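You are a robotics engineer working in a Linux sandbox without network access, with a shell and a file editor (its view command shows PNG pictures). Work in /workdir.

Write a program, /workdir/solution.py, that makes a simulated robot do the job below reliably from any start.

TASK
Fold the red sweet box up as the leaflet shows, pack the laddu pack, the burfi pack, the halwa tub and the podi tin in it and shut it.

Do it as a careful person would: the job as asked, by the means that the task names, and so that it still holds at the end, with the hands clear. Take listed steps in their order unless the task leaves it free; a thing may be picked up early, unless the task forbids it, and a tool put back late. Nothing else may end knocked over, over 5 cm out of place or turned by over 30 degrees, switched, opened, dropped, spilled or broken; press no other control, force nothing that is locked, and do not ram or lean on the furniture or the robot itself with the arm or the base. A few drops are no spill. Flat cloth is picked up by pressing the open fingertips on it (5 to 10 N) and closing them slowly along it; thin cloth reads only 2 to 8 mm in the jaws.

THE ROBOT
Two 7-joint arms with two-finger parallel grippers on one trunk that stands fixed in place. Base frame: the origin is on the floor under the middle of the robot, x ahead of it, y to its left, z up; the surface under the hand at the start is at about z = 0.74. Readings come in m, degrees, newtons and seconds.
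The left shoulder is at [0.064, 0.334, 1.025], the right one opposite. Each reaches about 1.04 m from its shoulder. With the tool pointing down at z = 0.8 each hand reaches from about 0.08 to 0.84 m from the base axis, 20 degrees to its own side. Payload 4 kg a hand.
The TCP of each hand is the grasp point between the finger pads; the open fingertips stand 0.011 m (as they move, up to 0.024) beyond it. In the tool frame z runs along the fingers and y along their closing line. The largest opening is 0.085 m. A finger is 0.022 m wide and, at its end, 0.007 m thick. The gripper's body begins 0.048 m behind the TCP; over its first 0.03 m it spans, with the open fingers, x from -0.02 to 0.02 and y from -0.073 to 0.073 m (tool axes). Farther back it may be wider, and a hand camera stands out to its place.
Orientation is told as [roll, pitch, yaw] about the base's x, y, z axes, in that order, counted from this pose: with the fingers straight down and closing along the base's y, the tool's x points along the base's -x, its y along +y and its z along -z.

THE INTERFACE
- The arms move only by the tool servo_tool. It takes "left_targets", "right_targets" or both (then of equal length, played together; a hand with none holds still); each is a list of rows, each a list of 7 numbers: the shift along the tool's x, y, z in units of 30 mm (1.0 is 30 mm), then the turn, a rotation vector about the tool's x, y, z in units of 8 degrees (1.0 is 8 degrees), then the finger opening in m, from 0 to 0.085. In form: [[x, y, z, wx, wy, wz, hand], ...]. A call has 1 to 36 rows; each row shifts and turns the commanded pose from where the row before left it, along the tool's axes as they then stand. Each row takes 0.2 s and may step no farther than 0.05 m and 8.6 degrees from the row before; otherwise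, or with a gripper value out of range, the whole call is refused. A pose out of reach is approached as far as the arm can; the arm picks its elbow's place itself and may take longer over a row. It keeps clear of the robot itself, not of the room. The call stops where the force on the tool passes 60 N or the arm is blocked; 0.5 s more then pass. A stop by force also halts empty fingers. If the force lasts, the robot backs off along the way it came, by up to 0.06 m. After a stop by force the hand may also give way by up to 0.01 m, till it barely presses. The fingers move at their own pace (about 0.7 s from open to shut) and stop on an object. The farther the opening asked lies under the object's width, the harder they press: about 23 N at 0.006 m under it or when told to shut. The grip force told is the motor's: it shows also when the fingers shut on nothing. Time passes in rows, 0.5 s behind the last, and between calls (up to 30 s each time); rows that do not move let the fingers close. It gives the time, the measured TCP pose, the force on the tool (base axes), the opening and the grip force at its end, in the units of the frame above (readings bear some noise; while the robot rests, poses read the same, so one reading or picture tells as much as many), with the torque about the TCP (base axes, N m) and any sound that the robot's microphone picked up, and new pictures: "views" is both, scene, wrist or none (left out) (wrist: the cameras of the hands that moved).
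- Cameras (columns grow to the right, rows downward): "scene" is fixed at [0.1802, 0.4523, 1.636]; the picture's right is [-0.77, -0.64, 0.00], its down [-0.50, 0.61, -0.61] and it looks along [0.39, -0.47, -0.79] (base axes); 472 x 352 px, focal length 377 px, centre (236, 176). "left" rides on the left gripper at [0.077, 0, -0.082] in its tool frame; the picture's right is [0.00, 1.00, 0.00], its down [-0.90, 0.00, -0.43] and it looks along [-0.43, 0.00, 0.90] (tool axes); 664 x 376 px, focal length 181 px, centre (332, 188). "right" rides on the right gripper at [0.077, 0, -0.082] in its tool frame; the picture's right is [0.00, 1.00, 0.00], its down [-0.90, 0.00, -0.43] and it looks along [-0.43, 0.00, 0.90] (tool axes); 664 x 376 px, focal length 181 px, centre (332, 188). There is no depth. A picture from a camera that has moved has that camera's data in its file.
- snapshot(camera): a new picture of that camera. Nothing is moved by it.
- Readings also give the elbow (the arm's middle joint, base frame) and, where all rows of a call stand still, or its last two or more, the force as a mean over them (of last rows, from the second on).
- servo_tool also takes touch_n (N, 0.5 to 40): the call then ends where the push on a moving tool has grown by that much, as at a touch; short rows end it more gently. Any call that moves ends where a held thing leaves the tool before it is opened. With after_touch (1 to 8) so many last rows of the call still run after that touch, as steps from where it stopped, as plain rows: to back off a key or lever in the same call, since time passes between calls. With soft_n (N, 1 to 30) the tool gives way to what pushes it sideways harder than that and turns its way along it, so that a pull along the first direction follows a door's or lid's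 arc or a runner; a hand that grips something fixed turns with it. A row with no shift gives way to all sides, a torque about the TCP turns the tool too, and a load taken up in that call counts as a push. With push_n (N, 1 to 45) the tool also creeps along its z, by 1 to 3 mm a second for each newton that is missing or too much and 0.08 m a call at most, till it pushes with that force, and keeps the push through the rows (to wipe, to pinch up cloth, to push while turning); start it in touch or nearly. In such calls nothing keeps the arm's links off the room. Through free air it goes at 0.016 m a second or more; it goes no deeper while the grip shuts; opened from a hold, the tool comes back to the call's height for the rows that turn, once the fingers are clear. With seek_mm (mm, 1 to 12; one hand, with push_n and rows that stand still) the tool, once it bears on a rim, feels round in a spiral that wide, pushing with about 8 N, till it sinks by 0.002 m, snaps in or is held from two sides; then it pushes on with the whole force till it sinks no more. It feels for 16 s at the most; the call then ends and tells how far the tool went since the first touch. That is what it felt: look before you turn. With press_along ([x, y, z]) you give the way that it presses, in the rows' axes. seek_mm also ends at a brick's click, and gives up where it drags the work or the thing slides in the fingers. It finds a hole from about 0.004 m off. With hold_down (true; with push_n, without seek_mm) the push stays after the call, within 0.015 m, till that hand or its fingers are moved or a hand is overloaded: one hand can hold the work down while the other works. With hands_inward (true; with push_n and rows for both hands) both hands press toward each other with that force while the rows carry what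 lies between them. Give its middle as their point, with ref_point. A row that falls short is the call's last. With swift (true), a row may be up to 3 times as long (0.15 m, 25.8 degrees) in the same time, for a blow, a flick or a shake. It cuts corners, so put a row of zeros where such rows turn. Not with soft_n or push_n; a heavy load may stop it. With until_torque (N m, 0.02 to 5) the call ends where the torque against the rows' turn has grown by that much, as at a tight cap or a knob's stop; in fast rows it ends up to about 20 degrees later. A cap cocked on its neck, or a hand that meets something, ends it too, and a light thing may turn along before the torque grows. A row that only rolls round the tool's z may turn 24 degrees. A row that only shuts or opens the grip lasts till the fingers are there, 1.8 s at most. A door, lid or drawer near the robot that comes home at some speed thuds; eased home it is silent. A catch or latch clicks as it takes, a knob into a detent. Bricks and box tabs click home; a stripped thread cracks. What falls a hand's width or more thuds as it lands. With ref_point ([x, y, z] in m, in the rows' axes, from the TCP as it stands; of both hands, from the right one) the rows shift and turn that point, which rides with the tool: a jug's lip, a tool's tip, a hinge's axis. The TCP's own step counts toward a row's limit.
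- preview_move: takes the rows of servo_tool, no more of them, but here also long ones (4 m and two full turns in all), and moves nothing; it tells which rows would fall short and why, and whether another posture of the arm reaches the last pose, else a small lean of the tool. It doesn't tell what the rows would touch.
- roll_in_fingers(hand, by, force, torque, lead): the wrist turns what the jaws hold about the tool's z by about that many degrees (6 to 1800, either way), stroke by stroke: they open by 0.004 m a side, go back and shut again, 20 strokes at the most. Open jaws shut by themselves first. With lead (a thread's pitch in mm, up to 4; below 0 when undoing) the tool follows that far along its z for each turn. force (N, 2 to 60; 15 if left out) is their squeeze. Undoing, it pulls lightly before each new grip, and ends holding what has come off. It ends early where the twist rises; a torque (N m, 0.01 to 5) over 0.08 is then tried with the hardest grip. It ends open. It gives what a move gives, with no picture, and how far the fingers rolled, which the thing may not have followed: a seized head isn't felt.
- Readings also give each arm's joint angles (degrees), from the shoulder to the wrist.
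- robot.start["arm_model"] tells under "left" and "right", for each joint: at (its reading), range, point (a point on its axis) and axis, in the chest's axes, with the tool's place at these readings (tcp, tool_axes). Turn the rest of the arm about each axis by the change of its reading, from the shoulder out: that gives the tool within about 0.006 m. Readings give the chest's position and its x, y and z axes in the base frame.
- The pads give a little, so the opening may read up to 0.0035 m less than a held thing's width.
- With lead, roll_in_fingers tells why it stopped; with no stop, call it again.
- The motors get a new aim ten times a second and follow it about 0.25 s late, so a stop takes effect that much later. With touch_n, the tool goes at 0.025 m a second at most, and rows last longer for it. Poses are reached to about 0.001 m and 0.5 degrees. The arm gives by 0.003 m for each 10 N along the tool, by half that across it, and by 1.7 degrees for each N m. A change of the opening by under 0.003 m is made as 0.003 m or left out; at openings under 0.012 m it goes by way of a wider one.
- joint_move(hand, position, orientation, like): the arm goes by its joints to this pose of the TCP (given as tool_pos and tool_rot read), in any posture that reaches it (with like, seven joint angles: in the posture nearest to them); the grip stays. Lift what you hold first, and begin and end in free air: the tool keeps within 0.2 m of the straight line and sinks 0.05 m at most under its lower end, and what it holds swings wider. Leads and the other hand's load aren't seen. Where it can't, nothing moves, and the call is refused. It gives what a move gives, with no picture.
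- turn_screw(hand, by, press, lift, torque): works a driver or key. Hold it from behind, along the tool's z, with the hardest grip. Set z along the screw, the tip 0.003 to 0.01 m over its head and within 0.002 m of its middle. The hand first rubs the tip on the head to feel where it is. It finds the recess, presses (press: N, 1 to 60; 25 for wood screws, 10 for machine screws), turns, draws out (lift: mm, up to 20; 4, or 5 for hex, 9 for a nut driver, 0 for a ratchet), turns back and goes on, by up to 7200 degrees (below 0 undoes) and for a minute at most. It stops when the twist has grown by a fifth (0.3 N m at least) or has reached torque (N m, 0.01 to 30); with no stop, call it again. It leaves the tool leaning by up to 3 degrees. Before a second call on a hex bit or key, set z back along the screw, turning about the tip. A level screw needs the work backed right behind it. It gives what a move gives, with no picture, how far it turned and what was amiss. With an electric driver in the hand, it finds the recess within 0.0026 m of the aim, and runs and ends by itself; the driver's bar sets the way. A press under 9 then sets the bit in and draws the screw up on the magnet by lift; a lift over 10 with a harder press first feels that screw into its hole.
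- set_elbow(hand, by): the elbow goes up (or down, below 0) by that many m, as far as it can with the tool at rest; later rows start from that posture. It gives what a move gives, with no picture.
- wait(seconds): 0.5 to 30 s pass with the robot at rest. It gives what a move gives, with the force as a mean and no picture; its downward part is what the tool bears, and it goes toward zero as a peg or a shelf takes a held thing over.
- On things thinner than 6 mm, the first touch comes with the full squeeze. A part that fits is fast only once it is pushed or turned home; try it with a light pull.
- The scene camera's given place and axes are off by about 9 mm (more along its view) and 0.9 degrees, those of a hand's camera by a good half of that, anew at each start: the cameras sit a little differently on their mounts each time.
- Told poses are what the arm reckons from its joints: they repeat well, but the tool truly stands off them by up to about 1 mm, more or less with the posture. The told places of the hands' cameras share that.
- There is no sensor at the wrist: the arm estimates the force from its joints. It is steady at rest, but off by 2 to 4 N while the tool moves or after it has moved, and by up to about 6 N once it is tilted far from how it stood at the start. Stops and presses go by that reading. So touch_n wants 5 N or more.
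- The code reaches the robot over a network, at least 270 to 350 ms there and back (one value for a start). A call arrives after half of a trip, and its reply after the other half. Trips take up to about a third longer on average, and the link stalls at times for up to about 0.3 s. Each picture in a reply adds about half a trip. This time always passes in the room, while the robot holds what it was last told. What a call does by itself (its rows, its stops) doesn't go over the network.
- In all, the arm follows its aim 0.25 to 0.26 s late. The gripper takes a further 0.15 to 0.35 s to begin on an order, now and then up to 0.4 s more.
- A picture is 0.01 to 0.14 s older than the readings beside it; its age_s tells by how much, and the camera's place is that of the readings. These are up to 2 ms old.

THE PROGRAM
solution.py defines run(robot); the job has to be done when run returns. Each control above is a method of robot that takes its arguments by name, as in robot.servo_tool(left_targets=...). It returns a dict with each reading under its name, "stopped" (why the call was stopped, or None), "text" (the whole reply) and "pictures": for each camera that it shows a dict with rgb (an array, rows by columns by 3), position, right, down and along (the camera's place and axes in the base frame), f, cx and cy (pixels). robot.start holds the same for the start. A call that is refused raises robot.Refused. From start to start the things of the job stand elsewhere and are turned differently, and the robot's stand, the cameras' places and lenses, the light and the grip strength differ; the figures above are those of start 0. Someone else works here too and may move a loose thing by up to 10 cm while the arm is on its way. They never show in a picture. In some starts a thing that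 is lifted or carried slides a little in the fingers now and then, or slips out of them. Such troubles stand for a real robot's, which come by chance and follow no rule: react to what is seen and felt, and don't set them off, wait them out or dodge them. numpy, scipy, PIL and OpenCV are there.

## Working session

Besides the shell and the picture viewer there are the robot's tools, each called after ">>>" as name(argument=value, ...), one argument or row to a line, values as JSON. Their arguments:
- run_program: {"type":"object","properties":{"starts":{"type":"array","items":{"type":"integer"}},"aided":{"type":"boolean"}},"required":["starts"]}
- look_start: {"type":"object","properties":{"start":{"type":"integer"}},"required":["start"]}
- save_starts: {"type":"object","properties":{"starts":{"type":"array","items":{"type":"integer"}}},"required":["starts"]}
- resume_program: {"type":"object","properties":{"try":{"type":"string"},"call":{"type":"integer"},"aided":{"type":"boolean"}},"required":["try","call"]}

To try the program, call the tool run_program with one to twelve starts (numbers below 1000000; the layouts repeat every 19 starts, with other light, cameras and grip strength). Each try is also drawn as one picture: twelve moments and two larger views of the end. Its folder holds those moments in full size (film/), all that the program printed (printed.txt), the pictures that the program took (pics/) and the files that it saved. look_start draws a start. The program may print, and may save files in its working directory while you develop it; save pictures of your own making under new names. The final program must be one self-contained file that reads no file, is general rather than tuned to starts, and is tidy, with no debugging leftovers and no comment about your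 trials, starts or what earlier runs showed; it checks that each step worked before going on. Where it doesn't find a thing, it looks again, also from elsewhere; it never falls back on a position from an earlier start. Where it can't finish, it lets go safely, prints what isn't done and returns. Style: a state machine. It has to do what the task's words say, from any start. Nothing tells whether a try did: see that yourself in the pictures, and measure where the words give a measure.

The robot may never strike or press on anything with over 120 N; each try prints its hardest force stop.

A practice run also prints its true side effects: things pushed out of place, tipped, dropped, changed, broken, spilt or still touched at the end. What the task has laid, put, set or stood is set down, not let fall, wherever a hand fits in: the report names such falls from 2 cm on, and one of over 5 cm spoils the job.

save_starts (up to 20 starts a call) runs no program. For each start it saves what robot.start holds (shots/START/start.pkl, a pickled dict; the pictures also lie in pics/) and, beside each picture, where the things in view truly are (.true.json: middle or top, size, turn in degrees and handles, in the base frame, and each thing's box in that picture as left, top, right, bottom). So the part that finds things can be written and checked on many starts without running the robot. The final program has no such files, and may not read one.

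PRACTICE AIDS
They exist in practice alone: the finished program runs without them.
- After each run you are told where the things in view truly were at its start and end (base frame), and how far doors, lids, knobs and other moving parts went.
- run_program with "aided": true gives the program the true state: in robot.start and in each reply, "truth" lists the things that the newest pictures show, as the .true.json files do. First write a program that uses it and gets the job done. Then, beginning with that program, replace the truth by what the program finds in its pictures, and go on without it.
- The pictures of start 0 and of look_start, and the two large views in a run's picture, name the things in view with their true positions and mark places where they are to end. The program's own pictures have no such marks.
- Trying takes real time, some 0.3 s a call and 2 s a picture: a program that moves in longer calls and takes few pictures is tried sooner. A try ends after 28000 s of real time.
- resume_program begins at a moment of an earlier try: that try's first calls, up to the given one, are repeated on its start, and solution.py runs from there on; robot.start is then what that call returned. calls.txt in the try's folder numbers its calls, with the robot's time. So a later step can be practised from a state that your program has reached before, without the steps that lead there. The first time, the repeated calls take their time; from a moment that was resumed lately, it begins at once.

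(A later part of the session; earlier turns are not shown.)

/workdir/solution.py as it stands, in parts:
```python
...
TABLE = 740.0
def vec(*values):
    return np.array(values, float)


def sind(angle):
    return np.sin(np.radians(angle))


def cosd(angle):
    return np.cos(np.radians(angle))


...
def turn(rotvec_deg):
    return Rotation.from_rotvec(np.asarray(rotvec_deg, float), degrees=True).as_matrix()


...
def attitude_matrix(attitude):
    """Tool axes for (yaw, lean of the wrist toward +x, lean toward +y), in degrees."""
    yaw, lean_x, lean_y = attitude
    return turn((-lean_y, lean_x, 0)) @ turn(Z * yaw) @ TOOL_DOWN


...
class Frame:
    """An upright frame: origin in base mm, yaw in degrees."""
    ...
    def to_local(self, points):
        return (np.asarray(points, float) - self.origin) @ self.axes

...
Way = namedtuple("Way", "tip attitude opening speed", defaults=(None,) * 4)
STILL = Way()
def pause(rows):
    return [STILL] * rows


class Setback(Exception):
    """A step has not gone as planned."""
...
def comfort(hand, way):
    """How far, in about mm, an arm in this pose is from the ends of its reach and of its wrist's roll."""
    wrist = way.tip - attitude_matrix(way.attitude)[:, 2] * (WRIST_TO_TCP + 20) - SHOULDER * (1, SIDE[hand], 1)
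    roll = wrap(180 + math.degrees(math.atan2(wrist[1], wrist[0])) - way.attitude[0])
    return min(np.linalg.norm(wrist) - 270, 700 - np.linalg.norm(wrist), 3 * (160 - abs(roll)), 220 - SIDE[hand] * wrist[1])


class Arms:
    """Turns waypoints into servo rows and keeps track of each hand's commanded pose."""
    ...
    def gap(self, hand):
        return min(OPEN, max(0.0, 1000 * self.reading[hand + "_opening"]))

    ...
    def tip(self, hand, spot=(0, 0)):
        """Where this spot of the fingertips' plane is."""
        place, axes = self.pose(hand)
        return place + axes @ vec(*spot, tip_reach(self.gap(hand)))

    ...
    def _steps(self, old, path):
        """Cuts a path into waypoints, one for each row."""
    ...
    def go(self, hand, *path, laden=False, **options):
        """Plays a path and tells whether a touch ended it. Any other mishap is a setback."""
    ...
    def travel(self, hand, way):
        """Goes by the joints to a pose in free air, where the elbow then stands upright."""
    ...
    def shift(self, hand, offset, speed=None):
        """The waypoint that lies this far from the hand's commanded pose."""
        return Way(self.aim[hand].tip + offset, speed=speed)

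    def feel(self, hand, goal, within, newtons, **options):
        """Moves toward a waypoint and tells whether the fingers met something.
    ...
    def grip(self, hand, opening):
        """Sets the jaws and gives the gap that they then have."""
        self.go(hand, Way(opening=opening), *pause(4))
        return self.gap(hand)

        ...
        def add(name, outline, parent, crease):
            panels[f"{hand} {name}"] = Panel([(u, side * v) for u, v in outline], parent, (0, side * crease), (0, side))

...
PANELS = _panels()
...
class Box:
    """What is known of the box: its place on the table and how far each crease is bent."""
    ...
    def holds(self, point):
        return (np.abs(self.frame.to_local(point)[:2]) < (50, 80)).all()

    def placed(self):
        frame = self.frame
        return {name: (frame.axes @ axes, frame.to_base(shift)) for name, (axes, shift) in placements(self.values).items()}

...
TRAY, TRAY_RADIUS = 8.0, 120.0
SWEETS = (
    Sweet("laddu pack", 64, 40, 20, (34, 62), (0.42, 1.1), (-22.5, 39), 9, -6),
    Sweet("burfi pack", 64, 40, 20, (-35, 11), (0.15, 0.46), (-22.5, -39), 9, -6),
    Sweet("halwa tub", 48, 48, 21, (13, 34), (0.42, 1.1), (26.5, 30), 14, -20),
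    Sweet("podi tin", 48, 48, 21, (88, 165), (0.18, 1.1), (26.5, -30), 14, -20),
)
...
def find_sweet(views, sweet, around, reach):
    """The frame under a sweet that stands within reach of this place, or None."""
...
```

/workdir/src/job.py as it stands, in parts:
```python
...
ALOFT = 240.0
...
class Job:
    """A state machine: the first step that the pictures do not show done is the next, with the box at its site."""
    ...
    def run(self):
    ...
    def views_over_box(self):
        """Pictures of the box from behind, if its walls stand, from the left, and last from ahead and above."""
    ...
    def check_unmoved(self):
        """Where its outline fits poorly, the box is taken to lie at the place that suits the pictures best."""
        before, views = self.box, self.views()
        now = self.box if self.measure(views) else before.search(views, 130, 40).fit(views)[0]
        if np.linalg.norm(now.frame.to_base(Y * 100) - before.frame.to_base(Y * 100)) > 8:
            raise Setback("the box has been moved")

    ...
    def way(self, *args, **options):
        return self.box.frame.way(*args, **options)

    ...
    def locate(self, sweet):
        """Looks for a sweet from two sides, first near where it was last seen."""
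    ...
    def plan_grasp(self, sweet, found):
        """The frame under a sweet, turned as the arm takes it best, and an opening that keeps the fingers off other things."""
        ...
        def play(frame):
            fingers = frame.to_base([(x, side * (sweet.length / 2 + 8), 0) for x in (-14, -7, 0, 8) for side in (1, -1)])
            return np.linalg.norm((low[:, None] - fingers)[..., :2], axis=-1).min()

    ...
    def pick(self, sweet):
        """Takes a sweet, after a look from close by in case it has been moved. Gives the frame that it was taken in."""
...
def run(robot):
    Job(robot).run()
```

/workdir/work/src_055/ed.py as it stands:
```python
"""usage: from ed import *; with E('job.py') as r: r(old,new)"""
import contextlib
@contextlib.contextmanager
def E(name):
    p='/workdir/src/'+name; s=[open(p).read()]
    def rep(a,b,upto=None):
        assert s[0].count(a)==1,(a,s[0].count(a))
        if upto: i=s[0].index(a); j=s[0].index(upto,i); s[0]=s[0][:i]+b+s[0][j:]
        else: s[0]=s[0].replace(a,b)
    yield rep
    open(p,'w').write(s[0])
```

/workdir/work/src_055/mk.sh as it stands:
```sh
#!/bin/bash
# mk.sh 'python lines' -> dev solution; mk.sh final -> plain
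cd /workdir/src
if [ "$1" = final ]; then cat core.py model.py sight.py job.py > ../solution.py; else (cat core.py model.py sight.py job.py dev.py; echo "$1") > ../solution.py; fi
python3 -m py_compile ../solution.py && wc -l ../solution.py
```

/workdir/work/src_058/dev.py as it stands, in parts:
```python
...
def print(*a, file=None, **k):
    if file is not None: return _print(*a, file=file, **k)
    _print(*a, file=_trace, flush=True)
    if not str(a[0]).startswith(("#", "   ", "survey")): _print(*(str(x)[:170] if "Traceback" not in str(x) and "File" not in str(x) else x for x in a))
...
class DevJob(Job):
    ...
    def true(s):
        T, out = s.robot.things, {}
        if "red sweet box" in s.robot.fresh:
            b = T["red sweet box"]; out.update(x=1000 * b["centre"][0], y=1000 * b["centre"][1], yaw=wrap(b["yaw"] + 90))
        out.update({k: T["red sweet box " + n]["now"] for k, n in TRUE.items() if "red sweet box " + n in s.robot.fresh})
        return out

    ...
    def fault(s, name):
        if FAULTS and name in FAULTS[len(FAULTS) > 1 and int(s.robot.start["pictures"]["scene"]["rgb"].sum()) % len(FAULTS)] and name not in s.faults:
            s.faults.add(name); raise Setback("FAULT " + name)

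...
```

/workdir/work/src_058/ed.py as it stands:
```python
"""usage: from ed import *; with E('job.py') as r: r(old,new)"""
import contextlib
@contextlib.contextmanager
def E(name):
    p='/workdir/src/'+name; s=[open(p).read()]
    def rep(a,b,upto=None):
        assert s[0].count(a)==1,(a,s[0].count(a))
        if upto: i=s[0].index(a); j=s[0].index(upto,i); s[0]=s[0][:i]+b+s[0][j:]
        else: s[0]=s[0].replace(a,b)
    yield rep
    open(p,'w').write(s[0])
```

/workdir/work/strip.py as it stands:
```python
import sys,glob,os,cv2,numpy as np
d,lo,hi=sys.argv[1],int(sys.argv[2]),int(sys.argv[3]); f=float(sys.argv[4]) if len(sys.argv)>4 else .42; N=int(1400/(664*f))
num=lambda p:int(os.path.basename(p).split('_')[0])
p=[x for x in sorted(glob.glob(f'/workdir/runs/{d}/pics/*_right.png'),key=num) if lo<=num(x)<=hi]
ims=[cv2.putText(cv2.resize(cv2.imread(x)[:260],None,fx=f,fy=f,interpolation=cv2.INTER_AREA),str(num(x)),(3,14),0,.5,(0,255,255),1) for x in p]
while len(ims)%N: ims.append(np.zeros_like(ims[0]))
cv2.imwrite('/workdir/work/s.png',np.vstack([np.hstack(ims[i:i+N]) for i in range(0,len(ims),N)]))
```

```bash
cd /workdir
cd src; python3 - <<'EOF'
from ed import *
with E('job.py') as r:
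    r('    def locate(self, sweet):','''    def locate(self, sweet):
        """Looks for a sweet near where it was last seen, then farther afield, and last behind the box."""
        def views_from(x, y):
            views = []
            for attitude in ((360, -10, 0), (200, 10, 0)):
                self.arms.travel("right", Way(vec(x, y, TABLE + ALOFT), vec(*attitude), 0.0))
                views += self.views(["right"])
            return views

        last = self.sweets[sweet].origin if sweet in self.sweets else vec(460, -220, TABLE + TRAY)
        found = (find_sweet(views_from(*np.clip(last[:2], (380, -300), (540, self.box["y"] - 60))), sweet, last, 160)
                 or find_sweet(views_from(450, self.box["y"] - 200), sweet, last, 330)
                 or find_sweet(self.views_over_box()[:1], sweet, self.box.frame.origin, 200))
        if not found:
            raise Setback(f"the {sweet.name} is not to be seen")
        return found

''',upto='    def plan_grasp')
    r('''        if not -1.8 < arms.grip(hand, sweet.length - 3.0) - sweet.length < 4.5:
''','''        arms.grip(hand, sweet.length - 3.0)
        if not self.holding(sweet):
''')
    r('    def pack(self, sweet):','''    def holding(self, sweet):
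        return -1.8 < self.arms.gap("right") - sweet.length < 4.5

    def bottom_way(self, sweet, u, v, z, yaw=360, speed=20):
        """The waypoint that puts a held sweet's bottom at this point of the box's frame."""
        return self.way((u, v, z + sweet.height - sweet.depth), (yaw, *(turn(Z * yaw)[:2, 0] * sweet.lean)), speed=speed)

    def carry_ways(self, sweet, frame):
        """The path from where a sweet was taken to the box's wall, and the path from there to just above its seat.

        The hand's camera stands out far, so the hand passes the open lid the wider, the more the camera faces it.
        """
        at = partial(self.bottom_way, sweet)
        (u, v), front = sweet.seat, min(sweet.seat[0], -22)
        from_u, from_v, _ = self.box.frame.to_local(frame.origin)
        yaws = np.linspace(frame.yaw - self.box["yaw"], 360, 5)
        near, over = [at(from_u, from_v, 38, yaws[0], 10)], []
        if from_v < -125 or from_u > 59 and from_v < 0:
            lane = -180 + 80 * min(0, sind(yaws[0]))
            if from_u > -110:
                near += [at(from_u, min(from_v, lane), 38, yaws[0]), at(min(from_u, 0), min(from_v, lane), 38, yaws[0])]
            near += [*(at(-60, -230, 38, yaw) for yaw in yaws), at(-35, -155, 38)]
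            over += [at(-30, -150, 70)]
        else:
            over += [at(from_u, from_v, 70, yaws[0]), *(at(min(from_u, -22), from_v, 70, yaw) for yaw in yaws)]
        return near, [*over, at(front, v, 70), at(front, v, 55, speed=10), at(u, v, 36, speed=10), at(u, v, 28, speed=10)]

    def set_down(self, sweet):
        """Lowers a held sweet straight down till it stands, and lets go of it."""
        arms, hand = self.arms, "right"
        arms.feel(hand, Way(vec(*arms.aim[hand].tip[:2], TABLE + sweet.height - sweet.depth - 9)), 20, 5, laden=True)
        arms.go(hand, arms.shift(hand, Z * 0.5)._replace(opening=sweet.length + 5.0), *pause(3))

    def pack(self, sweet):
        """Carries a sweet low to the box, over its wall and down onto its seat.

        One that has slipped into the box is set on its seat too, or is left there if the fingers cannot take it.
        """
        arms, hand, at = self.arms, "right", partial(self.bottom_way, sweet)
        if sweet in self.sweets and self.box.holds(self.sweets[sweet].origin):
            self.laid.add(sweet)
        frame = self.pick(sweet)
        self.laid.discard(sweet)
        del self.sweets[sweet]
        try:
            arms.go(hand, *self.carry_ways(sweet, frame)[0], STILL, laden=True)
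            self.check_unmoved()
            if not self.holding(sweet):
                raise Setback(f"the {sweet.name} has slipped out")
            arms.go(hand, *self.carry_ways(sweet, frame)[1], STILL, laden=True)
        except Setback:
            if self.holding(sweet):
                self.set_down(sweet)
            raise
        self.set_down(sweet)
        self.laid.add(sweet)
        (u, v), front = sweet.seat, min(sweet.seat[0], -22)
        arms.go(hand, at(u, v, 32, speed=10), at(front, v, 55), at(front - 10, v, 90))


''',upto='def run(robot):')
EOF
./mk.sh final; cat > ../work/clear.py <<'EOF'
"""clearance between the right hand and the open box along the carry, over a grid of sweet places"""
import sys,importlib.util,numpy as np
sp=importlib.util.spec_from_file_location('S','/workdir/solution.py'); S=importlib.util.module_from_spec(sp); sp.loader.exec_module(S)
from scipy.spatial import cKDTree
def boxpts(x,y,z):
    g=[np.linspace(a,b,max(2,int((b-a)/7)+1)) for a,b in (x,y,z)]
    P=np.stack(np.meshgrid(*g,indexing='ij'),-1).reshape(-1,3); on=np.zeros(len(P),bool)
    for i,(a,b) in enumerate((x,y,z)): on|=(P[:,i]==a)|(P[:,i]==b)
    return P[on]*(1,1,-1)
def hand(o):
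    h=o/2; P=[boxpts((65,105),(-20,20),(99,131)),boxpts((-55,-35),(-20,20),(96,136)),boxpts((0,85),(-45,45),(166,196))]
    P+=[boxpts((-20,20),(s*(h+16)-17,s*(h+16)+17),(38,85)) for s in(1,-1)]
    P.append(np.array([(40*S.cosd(a),40*S.sind(a),-z) for a in range(0,360,15) for z in range(92,300,8)]))
    return np.vstack(P)
def card(box):
    out=[]
    for n,(A,t) in box.placed().items():
        o=np.array(S.PANELS[n].outline,np.float32); lo,hi=o.min(0),o.max(0)
        out+=[A@(u,v,0)+t for u in np.arange(lo[0],hi[0]+1,4) for v in np.arange(lo[1],hi[1]+1,4) if S.cv2.pointPolygonTest(o,(float(u),float(v)),True)>-1]
    return cKDTree(out)
J=S.Job.__new__(S.Job); A=S.Arms.__new__(S.Arms); J.sweets={}
def old(sw,f):
    at=lambda *a:J.bottom_way(sw,*a); u,v,_=J.box.frame.to_local(f.origin); ys=np.linspace(f.yaw,360,5)
    return [at(u,v,38,ys[0]),*(at(-70,-195,38,y) for y in ys),at(-35,-155,38)]
def clear(sw,f,path,T):
    w0=f.way(S.Z*(sw.height-sw.depth),(0,sw.lean,0),float(sw.length)); H=hand(sw.length); st=[w0]+A._steps(w0,path)
    d=[T.query(H@S.attitude_matrix(w.attitude).T+w.tip,distance_upper_bound=30)[0].min() for w in st]
    return d[0],min(d[1:]),min(S.comfort('right',w) for w in st),S.comfort('right',w0),len(st)
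for by,lid in ((90,-13),(125,-4)):
    b=S.Box(x=440.,y=float(by),lid=float(lid),tuck=66.,**{f'{h} {p}':a for h in S.HANDS for p,a in {**S.LATCHED,'wing':89}.items()},front=89.,back=90.); J.box=b; T=card(b)
    for sw,turns in ((S.SWEETS[2],(0,)),(S.SWEETS[0],(0,45,90,135))):
        R=[]
        for u in range(-180,261,40):
            for v in (-135,-160,-190,-230,-300,-400):
                for t in turns:
                    f,_=J.plan_grasp(sw,S.Frame(440+u,by+v,748,t))
                    R.append((u,v,f.yaw,clear(sw,f,old(sw,f),T)[1],*clear(sw,f,J.carry_ways(sw,f)[0],T)))
        R=np.array(R); bad=R[(R[:,5]<8)|(R[:,6]<np.minimum(R[:,7],0)-3)]
        print(by,lid,sw.name,'cases',len(R),'old hits',(R[:,3]<4).sum(),'new hits',(R[:,5]<4).sum(),'max rows',R[:,8].max())
        for r in bad[:7]: print('   u v yaw | old grasp new comfort c0',np.round(np.minimum(r[:8],999)).astype(int))
EOF
cd ../work; time python3 clear.py
```

```text
1547 ../solution.py
90 -13 halwa tub cases 72 old hits 7 new hits 3 max rows 62.0
   u v yaw | old grasp new comfort c0 [ -60 -160  340    6    1    3   20  100]
   u v yaw | old grasp new comfort c0 [ -20 -160  340    2    1    2   20  124]
   u v yaw | old grasp new comfort c0 [  20 -160  360    4    3    3   20   68]
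90 -13 laddu pack cases 288 old hits 32 new hits 13 max rows 72.0
   u v yaw | old grasp new comfort c0 [ -60 -135  315   12    1    7   42  162]
   u v yaw | old grasp new comfort c0 [ -60 -135  225    4    4    2   42  197]
   u v yaw | old grasp new comfort c0 [ -60 -160  315   12    3    7   42  145]
   u v yaw | old grasp new comfort c0 [ -20 -135  315    3    1    2   42  190]
   u v yaw | old grasp new comfort c0 [ -20 -135  360   12    1    7   42   65]
   u v yaw | old grasp new comfort c0 [ -20 -160  315   12    3    7   42  174]
   u v yaw | old grasp new comfort c0 [ -20 -160  360   12    1    7   42   57]
125 -4 halwa tub cases 72 old hits 22 new hits 3 max rows 62.0
   u v yaw | old grasp new comfort c0 [ -60 -160  340    6    1    3   44  129]
   u v yaw | old grasp new comfort c0 [ -20 -160  340    2    1    2   44  152]
   u v yaw | old grasp new comfort c0 [  20 -160  360    4    3    3   44   78]
125 -4 laddu pack cases 288 old hits 30 new hits 12 max rows 72.0
   u v yaw | old grasp new comfort c0 [ -60 -135  315   12    1    7   56  188]
   u v yaw | old grasp new comfort c0 [ -60 -135  225    1    3    1   56  209]
   u v yaw | old grasp new comfort c0 [ -60 -160  315   12    3    7   56  170]
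   u v yaw | old grasp new comfort c0 [ -20 -135  315    2    1    2   56  213]
   u v yaw | old grasp new comfort c0 [ -20 -135  360   12    1    7   56   75]
   u v yaw | old grasp new comfort c0 [ -20 -160  315   12    3    7   56  197]
   u v yaw | old grasp new comfort c0 [ -20 -160  360   12    1    7   56   68]
real	0m20.966s
user	0m20.815s
sys	0m0.119s
```

```bash
cd /workdir/src; python3 - <<'EOF'
from ed import *
with E('job.py') as r:
    r('''            bulk = way.tip + np.array([(88, 0, -118), (60, 0, -185), (0, 0, -130)]) @ attitude_matrix(way.attitude).T
            room = min(np.linalg.norm(card - point - Z * rise, axis=1).min() for point in bulk for rise in (0, 50))
            return min(comfort("right", way), 2 * (room - 55), 5 * (play(frame) - 5), 50) - abs(frame.yaw - 340) / 20
''','''            body = room(way, [(88, 0, -118), (60, 0, -185), (0, 0, -130)])
            knuckles = room(way, [(0, side * (sweet.length / 2 + 20), -58) for side in (1, -1)])
            margins = comfort("right", way), 2 * (body - 55), 5 * (knuckles - 25), 5 * (play(frame) - 5)
            return min(*margins, 50) - abs(frame.yaw - 340) / 20
''')
    r('''        def ease(frame):
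''','''        def room(way, parts):
            points = way.tip + np.array(parts) @ attitude_matrix(way.attitude).T
            return min(np.linalg.norm(card - point - Z * rise, axis=1).min() for point in points for rise in (0, 50))

        def ease(frame):
''')
with E('dev.py') as r:
    r('''        s.robot.fresh = set(); super().check_unmoved()
''','''        s.robot.fresh = set(); b = s.box; super().check_unmoved()
        if s.task[:4] == "pack":
            t = s.true(); print("      carry check: before/after - true", *(vec(*(x[k] - t.get(k, np.nan) for k in Box.POSE)) for x in (b, s.box)))
            s.fault("carry " + s.task.split()[2])
''')
EOF
./mk.sh final; cd ../work; python3 clear.py | grep -A3 cases | cut -c1-100; python3 - <<'EOF'
exec(open('clear.py').read().split('for by,lid')[0])
J.box=S.Box(x=440.,y=90.,lid=-13.,tuck=66.,**{f'{h} {p}':a for h in S.HANDS for p,a in {**S.LATCHED,'wing':89}.items()},front=89.,back=90.)
for sw in (S.SWEETS[0],S.SWEETS[2]):
    print(sw.name,'in box:',[(u,v,t,int(J.plan_grasp(sw,S.Frame(440+u,90+v,742.8,t))[0].yaw)) for u,v,t in ((-22,39,90),(-22,-39,90),(0,0,70),(-20,-55,110),(26,30,90))])
EOF
cd ../src; ./mk.sh 'FAULTS=[("carry halwa",),(),("carry burfi",)]'
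```

```text
1552 ../solution.py
90 -13 halwa tub cases 72 old hits 5 new hits 0 max rows 62.0
90 -13 laddu pack cases 288 old hits 32 new hits 13 max rows 72.0
   u v yaw | old grasp new comfort c0 [ -60 -135  315   12    1    7   42  162]
   u v yaw | old grasp new comfort c0 [ -60 -135  225    4    4    2   42  197]
   u v yaw | old grasp new comfort c0 [ -20 -135  315    3    1    2   42  190]
--
125 -4 halwa tub cases 72 old hits 23 new hits 0 max rows 62.0
125 -4 laddu pack cases 288 old hits 30 new hits 12 max rows 72.0
   u v yaw | old grasp new comfort c0 [ -60 -135  315   12    1    7   56  188]
   u v yaw | old grasp new comfort c0 [ -60 -135  225    1    3    1   56  209]
   u v yaw | old grasp new comfort c0 [ -20 -135  135    2    1    1   56  212]
laddu pack in box: [(-22, 39, 90, 360), (-22, -39, 90, 360), (0, 0, 70, 340), (-20, -55, 110, 380), (26, 30, 90, 360)]
halwa tub in box: [(-22, 39, 90, 240), (-22, -39, 90, 120), (0, 0, 70, 360), (-20, -55, 110, 300), (26, 30, 90, 380)]
1727 ../solution.py
```

```bash
cd /workdir/src; python3 - <<'EOF'
from ed import *
with E('job.py') as r:
    r('''        yaws = range(100, 381, 20) if sweet.length == sweet.width else lengthwise
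''','''        inside = self.box.holds(found.origin)
        yaws = range(300 if inside else 100, 381, 20) if sweet.length == sweet.width else lengthwise
''')
    r('7, 9 if self.box.holds(best.origin) else 22))','7, 9 if inside else 22))')
EOF
./mk.sh 'FAULTS=[("carry halwa",),(),("carry burfi",)]'; cd ../work; timeout 500 python3 dry.py 7 2>&1 | tail -8; cd ../src;  ./mk.sh 'FAULTS=[("carry halwa",),(),("carry burfi",)]'
```

```text
1728 ../solution.py
The box is folded, packed and shut.
7 box 462 238 49 edge 320.0 tray -44.45469654804181 {'first': (428, 245), 'back': (410, 245), 'open': (465, 210), 'far': (510, 90), 'near': (440, 90)} s60 r-45 s51 s18 s65 calls 480 t 1091 snaps 124
('fold the left ears in', 'fold_ear', 'l.ey') 7:504
('fold the left ears in', 'withdraw', 'l.ey') 7:480
('roll the left wall ove', 'latch_side', 'l.j7') 7:-183
('roll the left wall ove', 'withdraw', 'l.j7') 7:-181
('fold the tuck flap', 'fold_tuck', 'hands') 7:9
('shut the lid', 'shut', 'hands') 7:13
1728 ../solution.py
```

>>> run_program(
  starts=[121,102,100,109,111,108],
  aided=true,
)

```text
start 121: the program ran to its end; ended at 1486 s after 586 calls; force stops 0; side effects: none; picture: runs/061_start121/film.png
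truly, at the start (base frame, m): red sweet box middle [0.464, 0.239, 0.741], turned -41.0 degrees; laddu pack middle [0.477, -0.157, 0.758], turned 40.0 degrees; red sweet box inside top [0.467, 0.242, 0.743], turned -41.0 degrees; burfi pack middle [0.6, -0.172, 0.758], turned 40.0 degrees; halwa tub middle [0.544, -0.101, 0.758], turned 40.0 degrees; podi tin middle [0.533, -0.228, 0.758], turned 40.0 degrees; red sweet box back wall middle [0.521, 0.305, 0.741], turned to -0.0 degrees (shut 90.0, open 0.0); red sweet box right back ear middle [0.611, 0.226, 0.741], turned to 0.0 degrees (shut 90.0, open 0.0); red sweet box right outer wall middle [0.56, 0.158, 0.741], turned to -0.0 degrees (shut 90.0, open 0.0); red sweet box lid middle [0.576, 0.37, 0.741], turned to -0.0 degrees (shut 90.0, open 0.0); red sweet box right lid wing middle [0.658, 0.301, 0.741], turned to 0.0 degrees (shut 90.0, open 0.0); red sweet box right wall top middle [0.583, 0.138, 0.741], turned to 0.0 degrees (shut 90.0, open 0.0); red sweet box front wall middle [0.408, 0.174, 0.741], turned to 0.0 degrees (shut 90.0, open 0.0); red sweet box left back ear middle [0.428, 0.383, 0.741], turned to 0.0 degrees (shut 90.0, open 0.0); red sweet box left outer wall middle [0.368, 0.321, 0.741], turned to -0.0 degrees (shut 90.0, open 0.0); red sweet box right inner wall middle [0.607, 0.118, 0.741], turned to 0.0 degrees (shut 90.0, open 0.0)
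truly, at the end (base frame, m): red sweet box inside top [0.442, 0.091, 0.743], turned -90.0 degrees; red sweet box lid middle [0.439, 0.092, 0.794], turned to 91.5 degrees (shut 90.0, open 0.0); red sweet box right wall top middle [0.437, -0.004, 0.797], turned to 89.2 degrees (shut 90.0, open 0.0); red sweet box left wall top middle [0.438, 0.187, 0.796], turned to 92.4 degrees (shut 90.0, open 0.0); red sweet box right lid wing middle [0.437, 0.004, 0.774], turned to 89.8 degrees (shut 90.0, open 0.0); red sweet box right inner wall middle [0.437, 0.0, 0.77], turned to 90.0 degrees (shut 90.0, open 0.0); red sweet box back wall middle [0.496, 0.091, 0.769], turned to 90.8 degrees (shut 90.0, open 0.0); red sweet box right outer wall middle [0.437, -0.007, 0.769], turned to 89.5 degrees (shut 90.0, open 0.0); red sweet box left lid wing middle [0.438, 0.179, 0.774], turned to 88.9 degrees (shut 90.0, open 0.0); red sweet box left outer wall middle [0.438, 0.19, 0.769], turned to 89.5 degrees (shut 90.0, open 0.0); red sweet box left inner wall middle [0.438, 0.183, 0.769], turned to 86.9 degrees (shut 90.0, open 0.0); red sweet box front wall middle [0.378, 0.092, 0.769], turned to 89.4 degrees (shut 90.0, open 0.0); red sweet box tuck flap middle [0.382, 0.092, 0.768], turned to 88.0 degrees (shut 90.0, open 0.0); draining board middle [0.538, -0.164, 0.744], turned 40.0 degrees; sweet box leaflet middle [0.842, 0.223, 0.873], turned -107.0 degrees
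truly, parts that move: red sweet box back wall turns from 90 (shut) to 0 (open) degrees: -0 at the start, -0 to 138.9 on the way, 90.8 at the end; red sweet box right back ear turns from 90 (shut) to 0 (open) degrees: 0 at the start, -5 to 149.4 on the way, 89.5 at the end; red sweet box right outer wall turns from 90 (shut) to 0 (open) degrees: -0 at the start, -0 to 91.3 on the way, 89.5 at the end; red sweet box lid turns from 90 (shut) to 0 (open) degrees: -0 at the start, -45 to 91.5 on the way, 91.5 at the end; red sweet box right lid wing turns from 90 (shut) to 0 (open) degrees: 0 at the start, 0 to 152.6 on the way, 89.8 at the end; red sweet box right wall top turns from 90 (shut) to 0 (open) degrees: 0 at the start, 0 to 94.1 on the way, 89.2 at the end; red sweet box front wall turns from 90 (shut) to 0 (open) degrees: 0 at the start, 0 to 138.4 on the way, 89.4 at the end; red sweet box left back ear turns from 90 (shut) to 0 (open) degrees: 0 at the start, -8.9 to 149.8 on the way, 89.5 at the end
The box is folded, packed and shut.
wall 1509 s, calls 586

start 102: the program ran to its end; ended at 1696 s after 670 calls; force stops 0; side effects: none; picture: runs/061_start102/film.png
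truly, at the start (base frame, m): red sweet box middle [0.464, 0.24, 0.741], turned -40.0 degrees; laddu pack middle [0.477, -0.156, 0.758], turned 40.0 degrees; red sweet box inside top [0.467, 0.243, 0.743], turned -40.0 degrees; burfi pack middle [0.6, -0.171, 0.758], turned 40.0 degrees; halwa tub middle [0.544, -0.101, 0.758], turned 40.0 degrees; podi tin middle [0.533, -0.227, 0.758], turned 40.0 degrees; red sweet box back wall middle [0.52, 0.306, 0.741], turned to -0.0 degrees (shut 90.0, open 0.0); draining board middle [0.538, -0.164, 0.744], turned 40.0 degrees; red sweet box front wall middle [0.408, 0.174, 0.741], turned to 0.0 degrees (shut 90.0, open 0.0); red sweet box right outer wall middle [0.56, 0.158, 0.741], turned to -0.0 degrees (shut 90.0, open 0.0); red sweet box left outer wall middle [0.368, 0.321, 0.741], turned to -0.0 degrees (shut 90.0, open 0.0); red sweet box right back ear middle [0.611, 0.226, 0.741], turned to 0.0 degrees (shut 90.0, open 0.0); red sweet box left back ear middle [0.427, 0.383, 0.741], turned to 0.0 degrees (shut 90.0, open 0.0); red sweet box lid middle [0.575, 0.37, 0.741], turned to -0.0 degrees (shut 90.0, open 0.0); red sweet box right wall top middle [0.583, 0.138, 0.741], turned to 0.0 degrees (shut 90.0, open 0.0); red sweet box right front ear middle [0.501, 0.096, 0.741], turned to -0.0 degrees (shut 90.0, open 0.0)
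truly, at the end (base frame, m): red sweet box inside top [0.443, 0.093, 0.743], turned -91.0 degrees; red sweet box lid middle [0.44, 0.093, 0.794], turned to 91.5 degrees (shut 90.0, open 0.0); red sweet box right wall top middle [0.438, -0.002, 0.797], turned to 89.3 degrees (shut 90.0, open 0.0); red sweet box left wall top middle [0.44, 0.188, 0.796], turned to 92.5 degrees (shut 90.0, open 0.0); red sweet box right lid wing middle [0.438, 0.005, 0.774], turned to 88.9 degrees (shut 90.0, open 0.0); red sweet box right inner wall middle [0.438, 0.001, 0.77], turned to 89.9 degrees (shut 90.0, open 0.0); red sweet box back wall middle [0.498, 0.092, 0.769], turned to 90.8 degrees (shut 90.0, open 0.0); red sweet box right outer wall middle [0.438, -0.006, 0.769], turned to 89.5 degrees (shut 90.0, open 0.0); red sweet box left lid wing middle [0.44, 0.18, 0.774], turned to 89.7 degrees (shut 90.0, open 0.0); red sweet box left outer wall middle [0.44, 0.191, 0.769], turned to 89.5 degrees (shut 90.0, open 0.0); red sweet box left inner wall middle [0.44, 0.184, 0.769], turned to 86.7 degrees (shut 90.0, open 0.0); red sweet box front wall middle [0.38, 0.093, 0.769], turned to 89.4 degrees (shut 90.0, open 0.0); red sweet box tuck flap middle [0.383, 0.093, 0.768], turned to 88.0 degrees (shut 90.0, open 0.0); draining board middle [0.539, -0.164, 0.744], turned 40.0 degrees; sweet box leaflet middle [0.842, 0.223, 0.873], turned -107.0 degrees
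truly, parts that move: red sweet box back wall turns from 90 (shut) to 0 (open) degrees: -0 at the start, -0 to 139.6 on the way, 90.8 at the end; red sweet box front wall turns from 90 (shut) to 0 (open) degrees: 0 at the start, 0 to 138.3 on the way, 89.4 at the end; red sweet box right outer wall turns from 90 (shut) to 0 (open) degrees: -0 at the start, -0 to 91.5 on the way, 89.5 at the end; red sweet box left outer wall turns from 90 (shut) to 0 (open) degrees: -0 at the start, -0 to 90.5 on the way, 89.5 at the end; red sweet box right back ear turns from 90 (shut) to 0 (open) degrees: 0 at the start, -0.8 to 148.1 on the way, 89.5 at the end; red sweet box left back ear turns from 90 (shut) to 0 (open) degrees: 0 at the start, -10.4 to 148.7 on the way, 89.5 at the end; red sweet box lid turns from 90 (shut) to 0 (open) degrees: -0 at the start, -46.2 to 91.5 on the way, 91.5 at the end; red sweet box right wall top turns from 90 (shut) to 0 (open) degrees: 0 at the start, 0 to 94.1 on the way, 89.3 at the end
Setback in 'pack the burfi pack': FAULT carry burfi.
Setback in 'pack the burfi pack': the burfi pack is not between the fingers.
Setback in 'pack the burfi pack': the burfi pack is not between the fingers.
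Setback in 'pack the burfi pack': the burfi pack is not between the fingers.
The box is folded, packed and shut.
wall 1781 s, calls 670

start 100: the program ran to its end; ended at 1752 s after 635 calls; force stops 0; side effects: none; picture: runs/061_start100/film.png
truly, at the start (base frame, m): red sweet box middle [0.505, 0.222, 0.741], turned -113.0 degrees; laddu pack middle [0.573, -0.06, 0.758], turned -12.0 degrees; red sweet box inside top [0.509, 0.221, 0.743], turned -113.0 degrees; burfi pack middle [0.637, -0.165, 0.758], turned -12.0 degrees; halwa tub middle [0.659, -0.078, 0.758], turned -12.0 degrees; podi tin middle [0.552, -0.147, 0.758], turned -12.0 degrees; draining board middle [0.605, -0.112, 0.744], turned -12.0 degrees; red sweet box front wall middle [0.426, 0.256, 0.741], turned to 0.0 degrees (shut 90.0, open 0.0); red sweet box back wall middle [0.585, 0.188, 0.741], turned to -0.0 degrees (shut 90.0, open 0.0); red sweet box left outer wall middle [0.554, 0.338, 0.741], turned to -0.0 degrees (shut 90.0, open 0.0); red sweet box left front ear middle [0.474, 0.367, 0.741], turned to -0.0 degrees (shut 90.0, open 0.0); red sweet box right outer wall middle [0.455, 0.107, 0.741], turned to -0.0 degrees (shut 90.0, open 0.0); red sweet box right front ear middle [0.379, 0.145, 0.741], turned to -0.0 degrees (shut 90.0, open 0.0); red sweet box left wall top middle [0.566, 0.367, 0.741], turned to 0.0 degrees (shut 90.0, open 0.0); red sweet box left back ear middle [0.631, 0.3, 0.741], turned to 0.0 degrees (shut 90.0, open 0.0); red sweet box right wall top middle [0.443, 0.078, 0.741], turned to 0.0 degrees (shut 90.0, open 0.0)
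truly, at the end (base frame, m): red sweet box inside top [0.444, 0.125, 0.743], turned -91.0 degrees; red sweet box lid middle [0.441, 0.125, 0.794], turned to 91.5 degrees (shut 90.0, open 0.0); red sweet box right wall top middle [0.438, 0.029, 0.797], turned to 89.1 degrees (shut 90.0, open 0.0); red sweet box left wall top middle [0.441, 0.22, 0.796], turned to 92.5 degrees (shut 90.0, open 0.0); red sweet box right lid wing middle [0.439, 0.037, 0.774], turned to 88.9 degrees (shut 90.0, open 0.0); red sweet box right inner wall middle [0.439, 0.033, 0.77], turned to 90.1 degrees (shut 90.0, open 0.0); red sweet box back wall middle [0.498, 0.124, 0.769], turned to 90.8 degrees (shut 90.0, open 0.0); red sweet box right outer wall middle [0.438, 0.026, 0.769], turned to 89.5 degrees (shut 90.0, open 0.0); red sweet box left lid wing middle [0.441, 0.212, 0.774], turned to 88.9 degrees (shut 90.0, open 0.0); red sweet box left outer wall middle [0.441, 0.223, 0.769], turned to 89.5 degrees (shut 90.0, open 0.0); red sweet box left inner wall middle [0.441, 0.216, 0.769], turned to 86.7 degrees (shut 90.0, open 0.0); red sweet box front wall middle [0.38, 0.125, 0.769], turned to 89.4 degrees (shut 90.0, open 0.0); red sweet box tuck flap middle [0.384, 0.125, 0.768], turned to 88.0 degrees (shut 90.0, open 0.0); draining board middle [0.605, -0.112, 0.744], turned -12.0 degrees
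truly, parts that move: red sweet box front wall turns from 90 (shut) to 0 (open) degrees: 0 at the start, 0 to 137.4 on the way, 89.4 at the end; red sweet box back wall turns from 90 (shut) to 0 (open) degrees: -0 at the start, -0 to 140.4 on the way, 90.8 at the end; red sweet box left outer wall turns from 90 (shut) to 0 (open) degrees: -0 at the start, -0 to 90.5 on the way, 89.5 at the end; red sweet box left front ear turns from 90 (shut) to 0 (open) degrees: -0 at the start, -5.8 to 148.5 on the way, 89.5 at the end; red sweet box right outer wall turns from 90 (shut) to 0 (open) degrees: -0 at the start, -0 to 90.6 on the way, 89.5 at the end; red sweet box right front ear turns from 90 (shut) to 0 (open) degrees: -0 at the start, -5.8 to 145.8 on the way, 89.5 at the end; red sweet box left wall top turns from 90 (shut) to 0 (open) degrees: 0 at the start, 0 to 94.1 on the way, 92.5 at the end; red sweet box left back ear turns from 90 (shut) to 0 (open) degrees: 0 at the start, -12.1 to 149.2 on the way, 89.5 at the end
Setback in 'roll the right wall over and latch it': the wall did not come up.
Setback in 'pack the halwa tub': FAULT carry halwa.
The box is folded, packed and shut.
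wall 1727 s, calls 635

start 109: the program ran to its end; ended at 1498 s after 610 calls; force stops 1, the hardest at 66 N; side effects: none; picture: runs/061_start109/film.png
truly, at the start (base frame, m): red sweet box middle [0.362, 0.194, 0.741], turned -117.0 degrees; laddu pack middle [0.352, -0.06, 0.758], turned -75.0 degrees; red sweet box inside top [0.366, 0.192, 0.743], turned -117.0 degrees; burfi pack middle [0.287, -0.165, 0.758], turned -75.0 degrees; halwa tub middle [0.375, -0.144, 0.758], turned -75.0 degrees; podi tin middle [0.264, -0.081, 0.758], turned -75.0 degrees; draining board middle [0.32, -0.113, 0.744], turned -75.0 degrees; red sweet box left back ear middle [0.493, 0.263, 0.741], turned to 0.0 degrees (shut 90.0, open 0.0); red sweet box left lid wing middle [0.565, 0.21, 0.741], turned to 0.0 degrees (shut 90.0, open 0.0); red sweet box right lid wing middle [0.467, 0.02, 0.741], turned to 0.0 degrees (shut 90.0, open 0.0); red sweet box back wall middle [0.439, 0.154, 0.741], turned to -0.0 degrees (shut 90.0, open 0.0); red sweet box left outer wall middle [0.42, 0.306, 0.741], turned to -0.0 degrees (shut 90.0, open 0.0); red sweet box lid middle [0.515, 0.116, 0.741], turned to -0.0 degrees (shut 90.0, open 0.0); red sweet box left wall top middle [0.434, 0.333, 0.741], turned to 0.0 degrees (shut 90.0, open 0.0); red sweet box left inner wall middle [0.447, 0.36, 0.741], turned to 0.0 degrees (shut 90.0, open 0.0); sweet box leaflet middle [0.738, 0.314, 0.873], turned -75.0 degrees
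truly, at the end (base frame, m): red sweet box inside top [0.445, 0.125, 0.743], turned -91.0 degrees; red sweet box lid middle [0.442, 0.125, 0.794], turned to 91.5 degrees (shut 90.0, open 0.0); red sweet box right wall top middle [0.44, 0.03, 0.797], turned to 89.2 degrees (shut 90.0, open 0.0); red sweet box left wall top middle [0.443, 0.22, 0.797], turned to 89.5 degrees (shut 90.0, open 0.0); red sweet box right lid wing middle [0.44, 0.038, 0.774], turned to 89.0 degrees (shut 90.0, open 0.0); red sweet box right inner wall middle [0.44, 0.034, 0.77], turned to 90.1 degrees (shut 90.0, open 0.0); red sweet box back wall middle [0.5, 0.124, 0.769], turned to 90.8 degrees (shut 90.0, open 0.0); red sweet box right outer wall middle [0.44, 0.026, 0.769], turned to 89.5 degrees (shut 90.0, open 0.0); red sweet box left lid wing middle [0.443, 0.212, 0.774], turned to 88.9 degrees (shut 90.0, open 0.0); red sweet box left outer wall middle [0.443, 0.224, 0.769], turned to 89.5 degrees (shut 90.0, open 0.0); red sweet box left inner wall middle [0.443, 0.216, 0.77], turned to 89.8 degrees (shut 90.0, open 0.0); red sweet box front wall middle [0.382, 0.126, 0.769], turned to 89.4 degrees (shut 90.0, open 0.0); red sweet box tuck flap middle [0.385, 0.126, 0.768], turned to 88.0 degrees (shut 90.0, open 0.0); sweet box leaflet middle [0.738, 0.314, 0.873], turned -75.0 degrees; draining board middle [0.32, -0.113, 0.744], turned -75.0 degrees
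truly, parts that move: red sweet box left back ear turns from 90 (shut) to 0 (open) degrees: 0 at the start, -11.9 to 147.3 on the way, 89.5 at the end; red sweet box left lid wing turns from 90 (shut) to 0 (open) degrees: 0 at the start, -1.7 to 150.7 on the way, 88.9 at the end; red sweet box right lid wing turns from 90 (shut) to 0 (open) degrees: 0 at the start, 0 to 151.7 on the way, 89 at the end; red sweet box back wall turns from 90 (shut) to 0 (open) degrees: -0 at the start, -0.1 to 140.4 on the way, 90.8 at the end; red sweet box left outer wall turns from 90 (shut) to 0 (open) degrees: -0 at the start, -0 to 90.5 on the way, 89.5 at the end; red sweet box lid turns from 90 (shut) to 0 (open) degrees: -0 at the start, -47.7 to 91.5 on the way, 91.5 at the end; red sweet box left wall top turns from 90 (shut) to 0 (open) degrees: 0 at the start, 0 to 91 on the way, 89.5 at the end; red sweet box left inner wall turns from 90 (shut) to 0 (open) degrees: 0 at the start, 0 to 122.3 on the way, 89.8 at the end
Setback in 'pack the burfi pack': FAULT carry burfi.
The box is folded, packed and shut.
wall 1591 s, calls 610

start 111: the program ran to its end; ended at 1867 s after 692 calls; force stops 0; side effects: none; picture: runs/061_start111/film.png
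truly, at the start (base frame, m): red sweet box middle [0.524, 0.079, 0.741], turned -122.0 degrees; laddu pack middle [0.46, -0.266, 0.758], turned 106.0 degrees; red sweet box inside top [0.527, 0.077, 0.743], turned -122.0 degrees; burfi pack middle [0.524, -0.161, 0.758], turned 106.0 degrees; halwa tub middle [0.437, -0.182, 0.758], turned 106.0 degrees; podi tin middle [0.548, -0.245, 0.758], turned 106.0 degrees; red sweet box front wall middle [0.451, 0.125, 0.741], turned to 0.0 degrees (shut 90.0, open 0.0); draining board middle [0.492, -0.213, 0.744], turned 106.0 degrees; red sweet box right front ear middle [0.388, 0.022, 0.741], turned to -0.0 degrees (shut 90.0, open 0.0); red sweet box right outer wall middle [0.457, -0.028, 0.741], turned to -0.0 degrees (shut 90.0, open 0.0); red sweet box right wall top middle [0.441, -0.054, 0.741], turned to 0.0 degrees (shut 90.0, open 0.0); red sweet box back wall middle [0.597, 0.033, 0.741], turned to -0.0 degrees (shut 90.0, open 0.0); red sweet box right inner wall middle [0.425, -0.08, 0.741], turned to 0.0 degrees (shut 90.0, open 0.0); red sweet box right back ear middle [0.532, -0.069, 0.741], turned to 0.0 degrees (shut 90.0, open 0.0); red sweet box left front ear middle [0.516, 0.227, 0.741], turned to -0.0 degrees (shut 90.0, open 0.0); red sweet box left outer wall middle [0.591, 0.186, 0.741], turned to -0.0 degrees (shut 90.0, open 0.0)
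truly, at the end (base frame, m): red sweet box inside top [0.441, 0.09, 0.743], turned -90.0 degrees; red sweet box lid middle [0.438, 0.09, 0.794], turned to 91.5 degrees (shut 90.0, open 0.0); red sweet box right wall top middle [0.437, -0.005, 0.796], turned to 90.6 degrees (shut 90.0, open 0.0); red sweet box left wall top middle [0.438, 0.185, 0.796], turned to 93.8 degrees (shut 90.0, open 0.0); red sweet box right lid wing middle [0.437, 0.002, 0.774], turned to 88.9 degrees (shut 90.0, open 0.0); red sweet box right inner wall middle [0.437, -0.002, 0.769], turned to 88.6 degrees (shut 90.0, open 0.0); red sweet box back wall middle [0.496, 0.09, 0.769], turned to 90.8 degrees (shut 90.0, open 0.0); red sweet box right outer wall middle [0.437, -0.009, 0.769], turned to 89.5 degrees (shut 90.0, open 0.0); red sweet box left lid wing middle [0.438, 0.177, 0.774], turned to 89.6 degrees (shut 90.0, open 0.0); red sweet box left outer wall middle [0.438, 0.188, 0.769], turned to 89.5 degrees (shut 90.0, open 0.0); red sweet box left inner wall middle [0.438, 0.181, 0.769], turned to 85.4 degrees (shut 90.0, open 0.0); red sweet box front wall middle [0.378, 0.09, 0.769], turned to 89.4 degrees (shut 90.0, open 0.0); red sweet box tuck flap middle [0.381, 0.09, 0.768], turned to 88.0 degrees (shut 90.0, open 0.0); draining board middle [0.492, -0.213, 0.744], turned 106.0 degrees
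truly, parts that move: red sweet box front wall turns from 90 (shut) to 0 (open) degrees: 0 at the start, 0 to 137.7 on the way, 89.4 at the end; red sweet box right front ear turns from 90 (shut) to 0 (open) degrees: -0 at the start, -6.3 to 148 on the way, 89.5 at the end; red sweet box right outer wall turns from 90 (shut) to 0 (open) degrees: -0 at the start, -0 to 94.5 on the way, 89.5 at the end; red sweet box right wall top turns from 90 (shut) to 0 (open) degrees: 0 at the start, 0 to 94.9 on the way, 90.6 at the end; red sweet box back wall turns from 90 (shut) to 0 (open) degrees: -0 at the start, -0 to 139.1 on the way, 90.8 at the end; red sweet box right inner wall turns from 90 (shut) to 0 (open) degrees: 0 at the start, 0 to 123.2 on the way, 88.6 at the end; red sweet box right back ear turns from 90 (shut) to 0 (open) degrees: 0 at the start, -9.3 to 146.6 on the way, 89.5 at the end; red sweet box left front ear turns from 90 (shut) to 0 (open) degrees: -0 at the start, -6.3 to 152.8 on the way, 89.6 at the end
The box is folded, packed and shut.
wall 1874 s, calls 692

start 108: the program ran to its end; ended at 1621 s after 635 calls; force stops 0; side effects: none; picture: runs/061_start108/film.png
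truly, at the start (base frame, m): red sweet box middle [0.495, 0.112, 0.741], turned -63.0 degrees; laddu pack middle [0.57, -0.191, 0.758], turned 33.0 degrees; red sweet box inside top [0.499, 0.114, 0.743], turned -63.0 degrees; burfi pack middle [0.689, -0.221, 0.758], turned 33.0 degrees; halwa tub middle [0.642, -0.144, 0.758], turned 33.0 degrees; podi tin middle [0.616, -0.268, 0.758], turned 33.0 degrees; draining board middle [0.629, -0.206, 0.744], turned 33.0 degrees; red sweet box front wall middle [0.418, 0.073, 0.741], turned to 0.0 degrees (shut 90.0, open 0.0); red sweet box left front ear middle [0.364, 0.181, 0.741], turned to -0.0 degrees (shut 90.0, open 0.0); red sweet box left outer wall middle [0.438, 0.224, 0.741], turned to -0.0 degrees (shut 90.0, open 0.0); red sweet box right front ear middle [0.474, -0.034, 0.741], turned to -0.0 degrees (shut 90.0, open 0.0); red sweet box back wall middle [0.572, 0.152, 0.741], turned to -0.0 degrees (shut 90.0, open 0.0); red sweet box right inner wall middle [0.58, -0.055, 0.741], turned to 0.0 degrees (shut 90.0, open 0.0); red sweet box right outer wall middle [0.552, 0.0, 0.741], turned to -0.0 degrees (shut 90.0, open 0.0); red sweet box left wall top middle [0.424, 0.252, 0.741], turned to 0.0 degrees (shut 90.0, open 0.0); red sweet box right wall top middle [0.566, -0.028, 0.741], turned to 0.0 degrees (shut 90.0, open 0.0)
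truly, at the end (base frame, m): red sweet box inside top [0.446, 0.091, 0.743], turned -88.0 degrees; red sweet box lid middle [0.443, 0.091, 0.794], turned to 91.5 degrees (shut 90.0, open 0.0); red sweet box right wall top middle [0.446, -0.004, 0.797], turned to 89.5 degrees (shut 90.0, open 0.0); red sweet box left wall top middle [0.439, 0.186, 0.796], turned to 92.4 degrees (shut 90.0, open 0.0); red sweet box right lid wing middle [0.446, 0.004, 0.774], turned to 89.1 degrees (shut 90.0, open 0.0); red sweet box right inner wall middle [0.446, 0.0, 0.77], turned to 89.7 degrees (shut 90.0, open 0.0); red sweet box right outer wall middle [0.446, -0.007, 0.769], turned to 89.5 degrees (shut 90.0, open 0.0); red sweet box back wall middle [0.501, 0.093, 0.769], turned to 90.8 degrees (shut 90.0, open 0.0); red sweet box left lid wing middle [0.439, 0.178, 0.774], turned to 89.0 degrees (shut 90.0, open 0.0); red sweet box left outer wall middle [0.439, 0.19, 0.769], turned to 89.5 degrees (shut 90.0, open 0.0); red sweet box left inner wall middle [0.439, 0.183, 0.769], turned to 86.8 degrees (shut 90.0, open 0.0); red sweet box front wall middle [0.383, 0.089, 0.769], turned to 89.3 degrees (shut 90.0, open 0.0); red sweet box tuck flap middle [0.386, 0.089, 0.768], turned to 88.0 degrees (shut 90.0, open 0.0); draining board middle [0.629, -0.206, 0.744], turned 33.0 degrees
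truly, parts that move: red sweet box front wall turns from 90 (shut) to 0 (open) degrees: 0 at the start, 0 to 137.7 on the way, 89.3 at the end; red sweet box left front ear turns from 90 (shut) to 0 (open) degrees: -0 at the start, -6.5 to 150.3 on the way, 89.5 at the end; red sweet box left outer wall turns from 90 (shut) to 0 (open) degrees: -0 at the start, -0 to 90.6 on the way, 89.5 at the end; red sweet box right front ear turns from 90 (shut) to 0 (open) degrees: -0 at the start, -6.5 to 146.9 on the way, 89.5 at the end; red sweet box back wall turns from 90 (shut) to 0 (open) degrees: -0 at the start, -0 to 139.5 on the way, 90.8 at the end; red sweet box right inner wall turns from 90 (shut) to 0 (open) degrees: 0 at the start, 0 to 126.2 on the way, 89.7 at the end; red sweet box right outer wall turns from 90 (shut) to 0 (open) degrees: -0 at the start, -0 to 91.9 on the way, 89.5 at the end; red sweet box left wall top turns from 90 (shut) to 0 (open) degrees: 0 at the start, 0 to 94 on the way, 92.4 at the end
Setback in 'pack the podi tin': the right hand was stopped: stopped in row 17 (right hand): the held thing left the tool; the commanded pose is now the measured one.
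The box is folded, packed and shut.
wall 1639 s, calls 635
```

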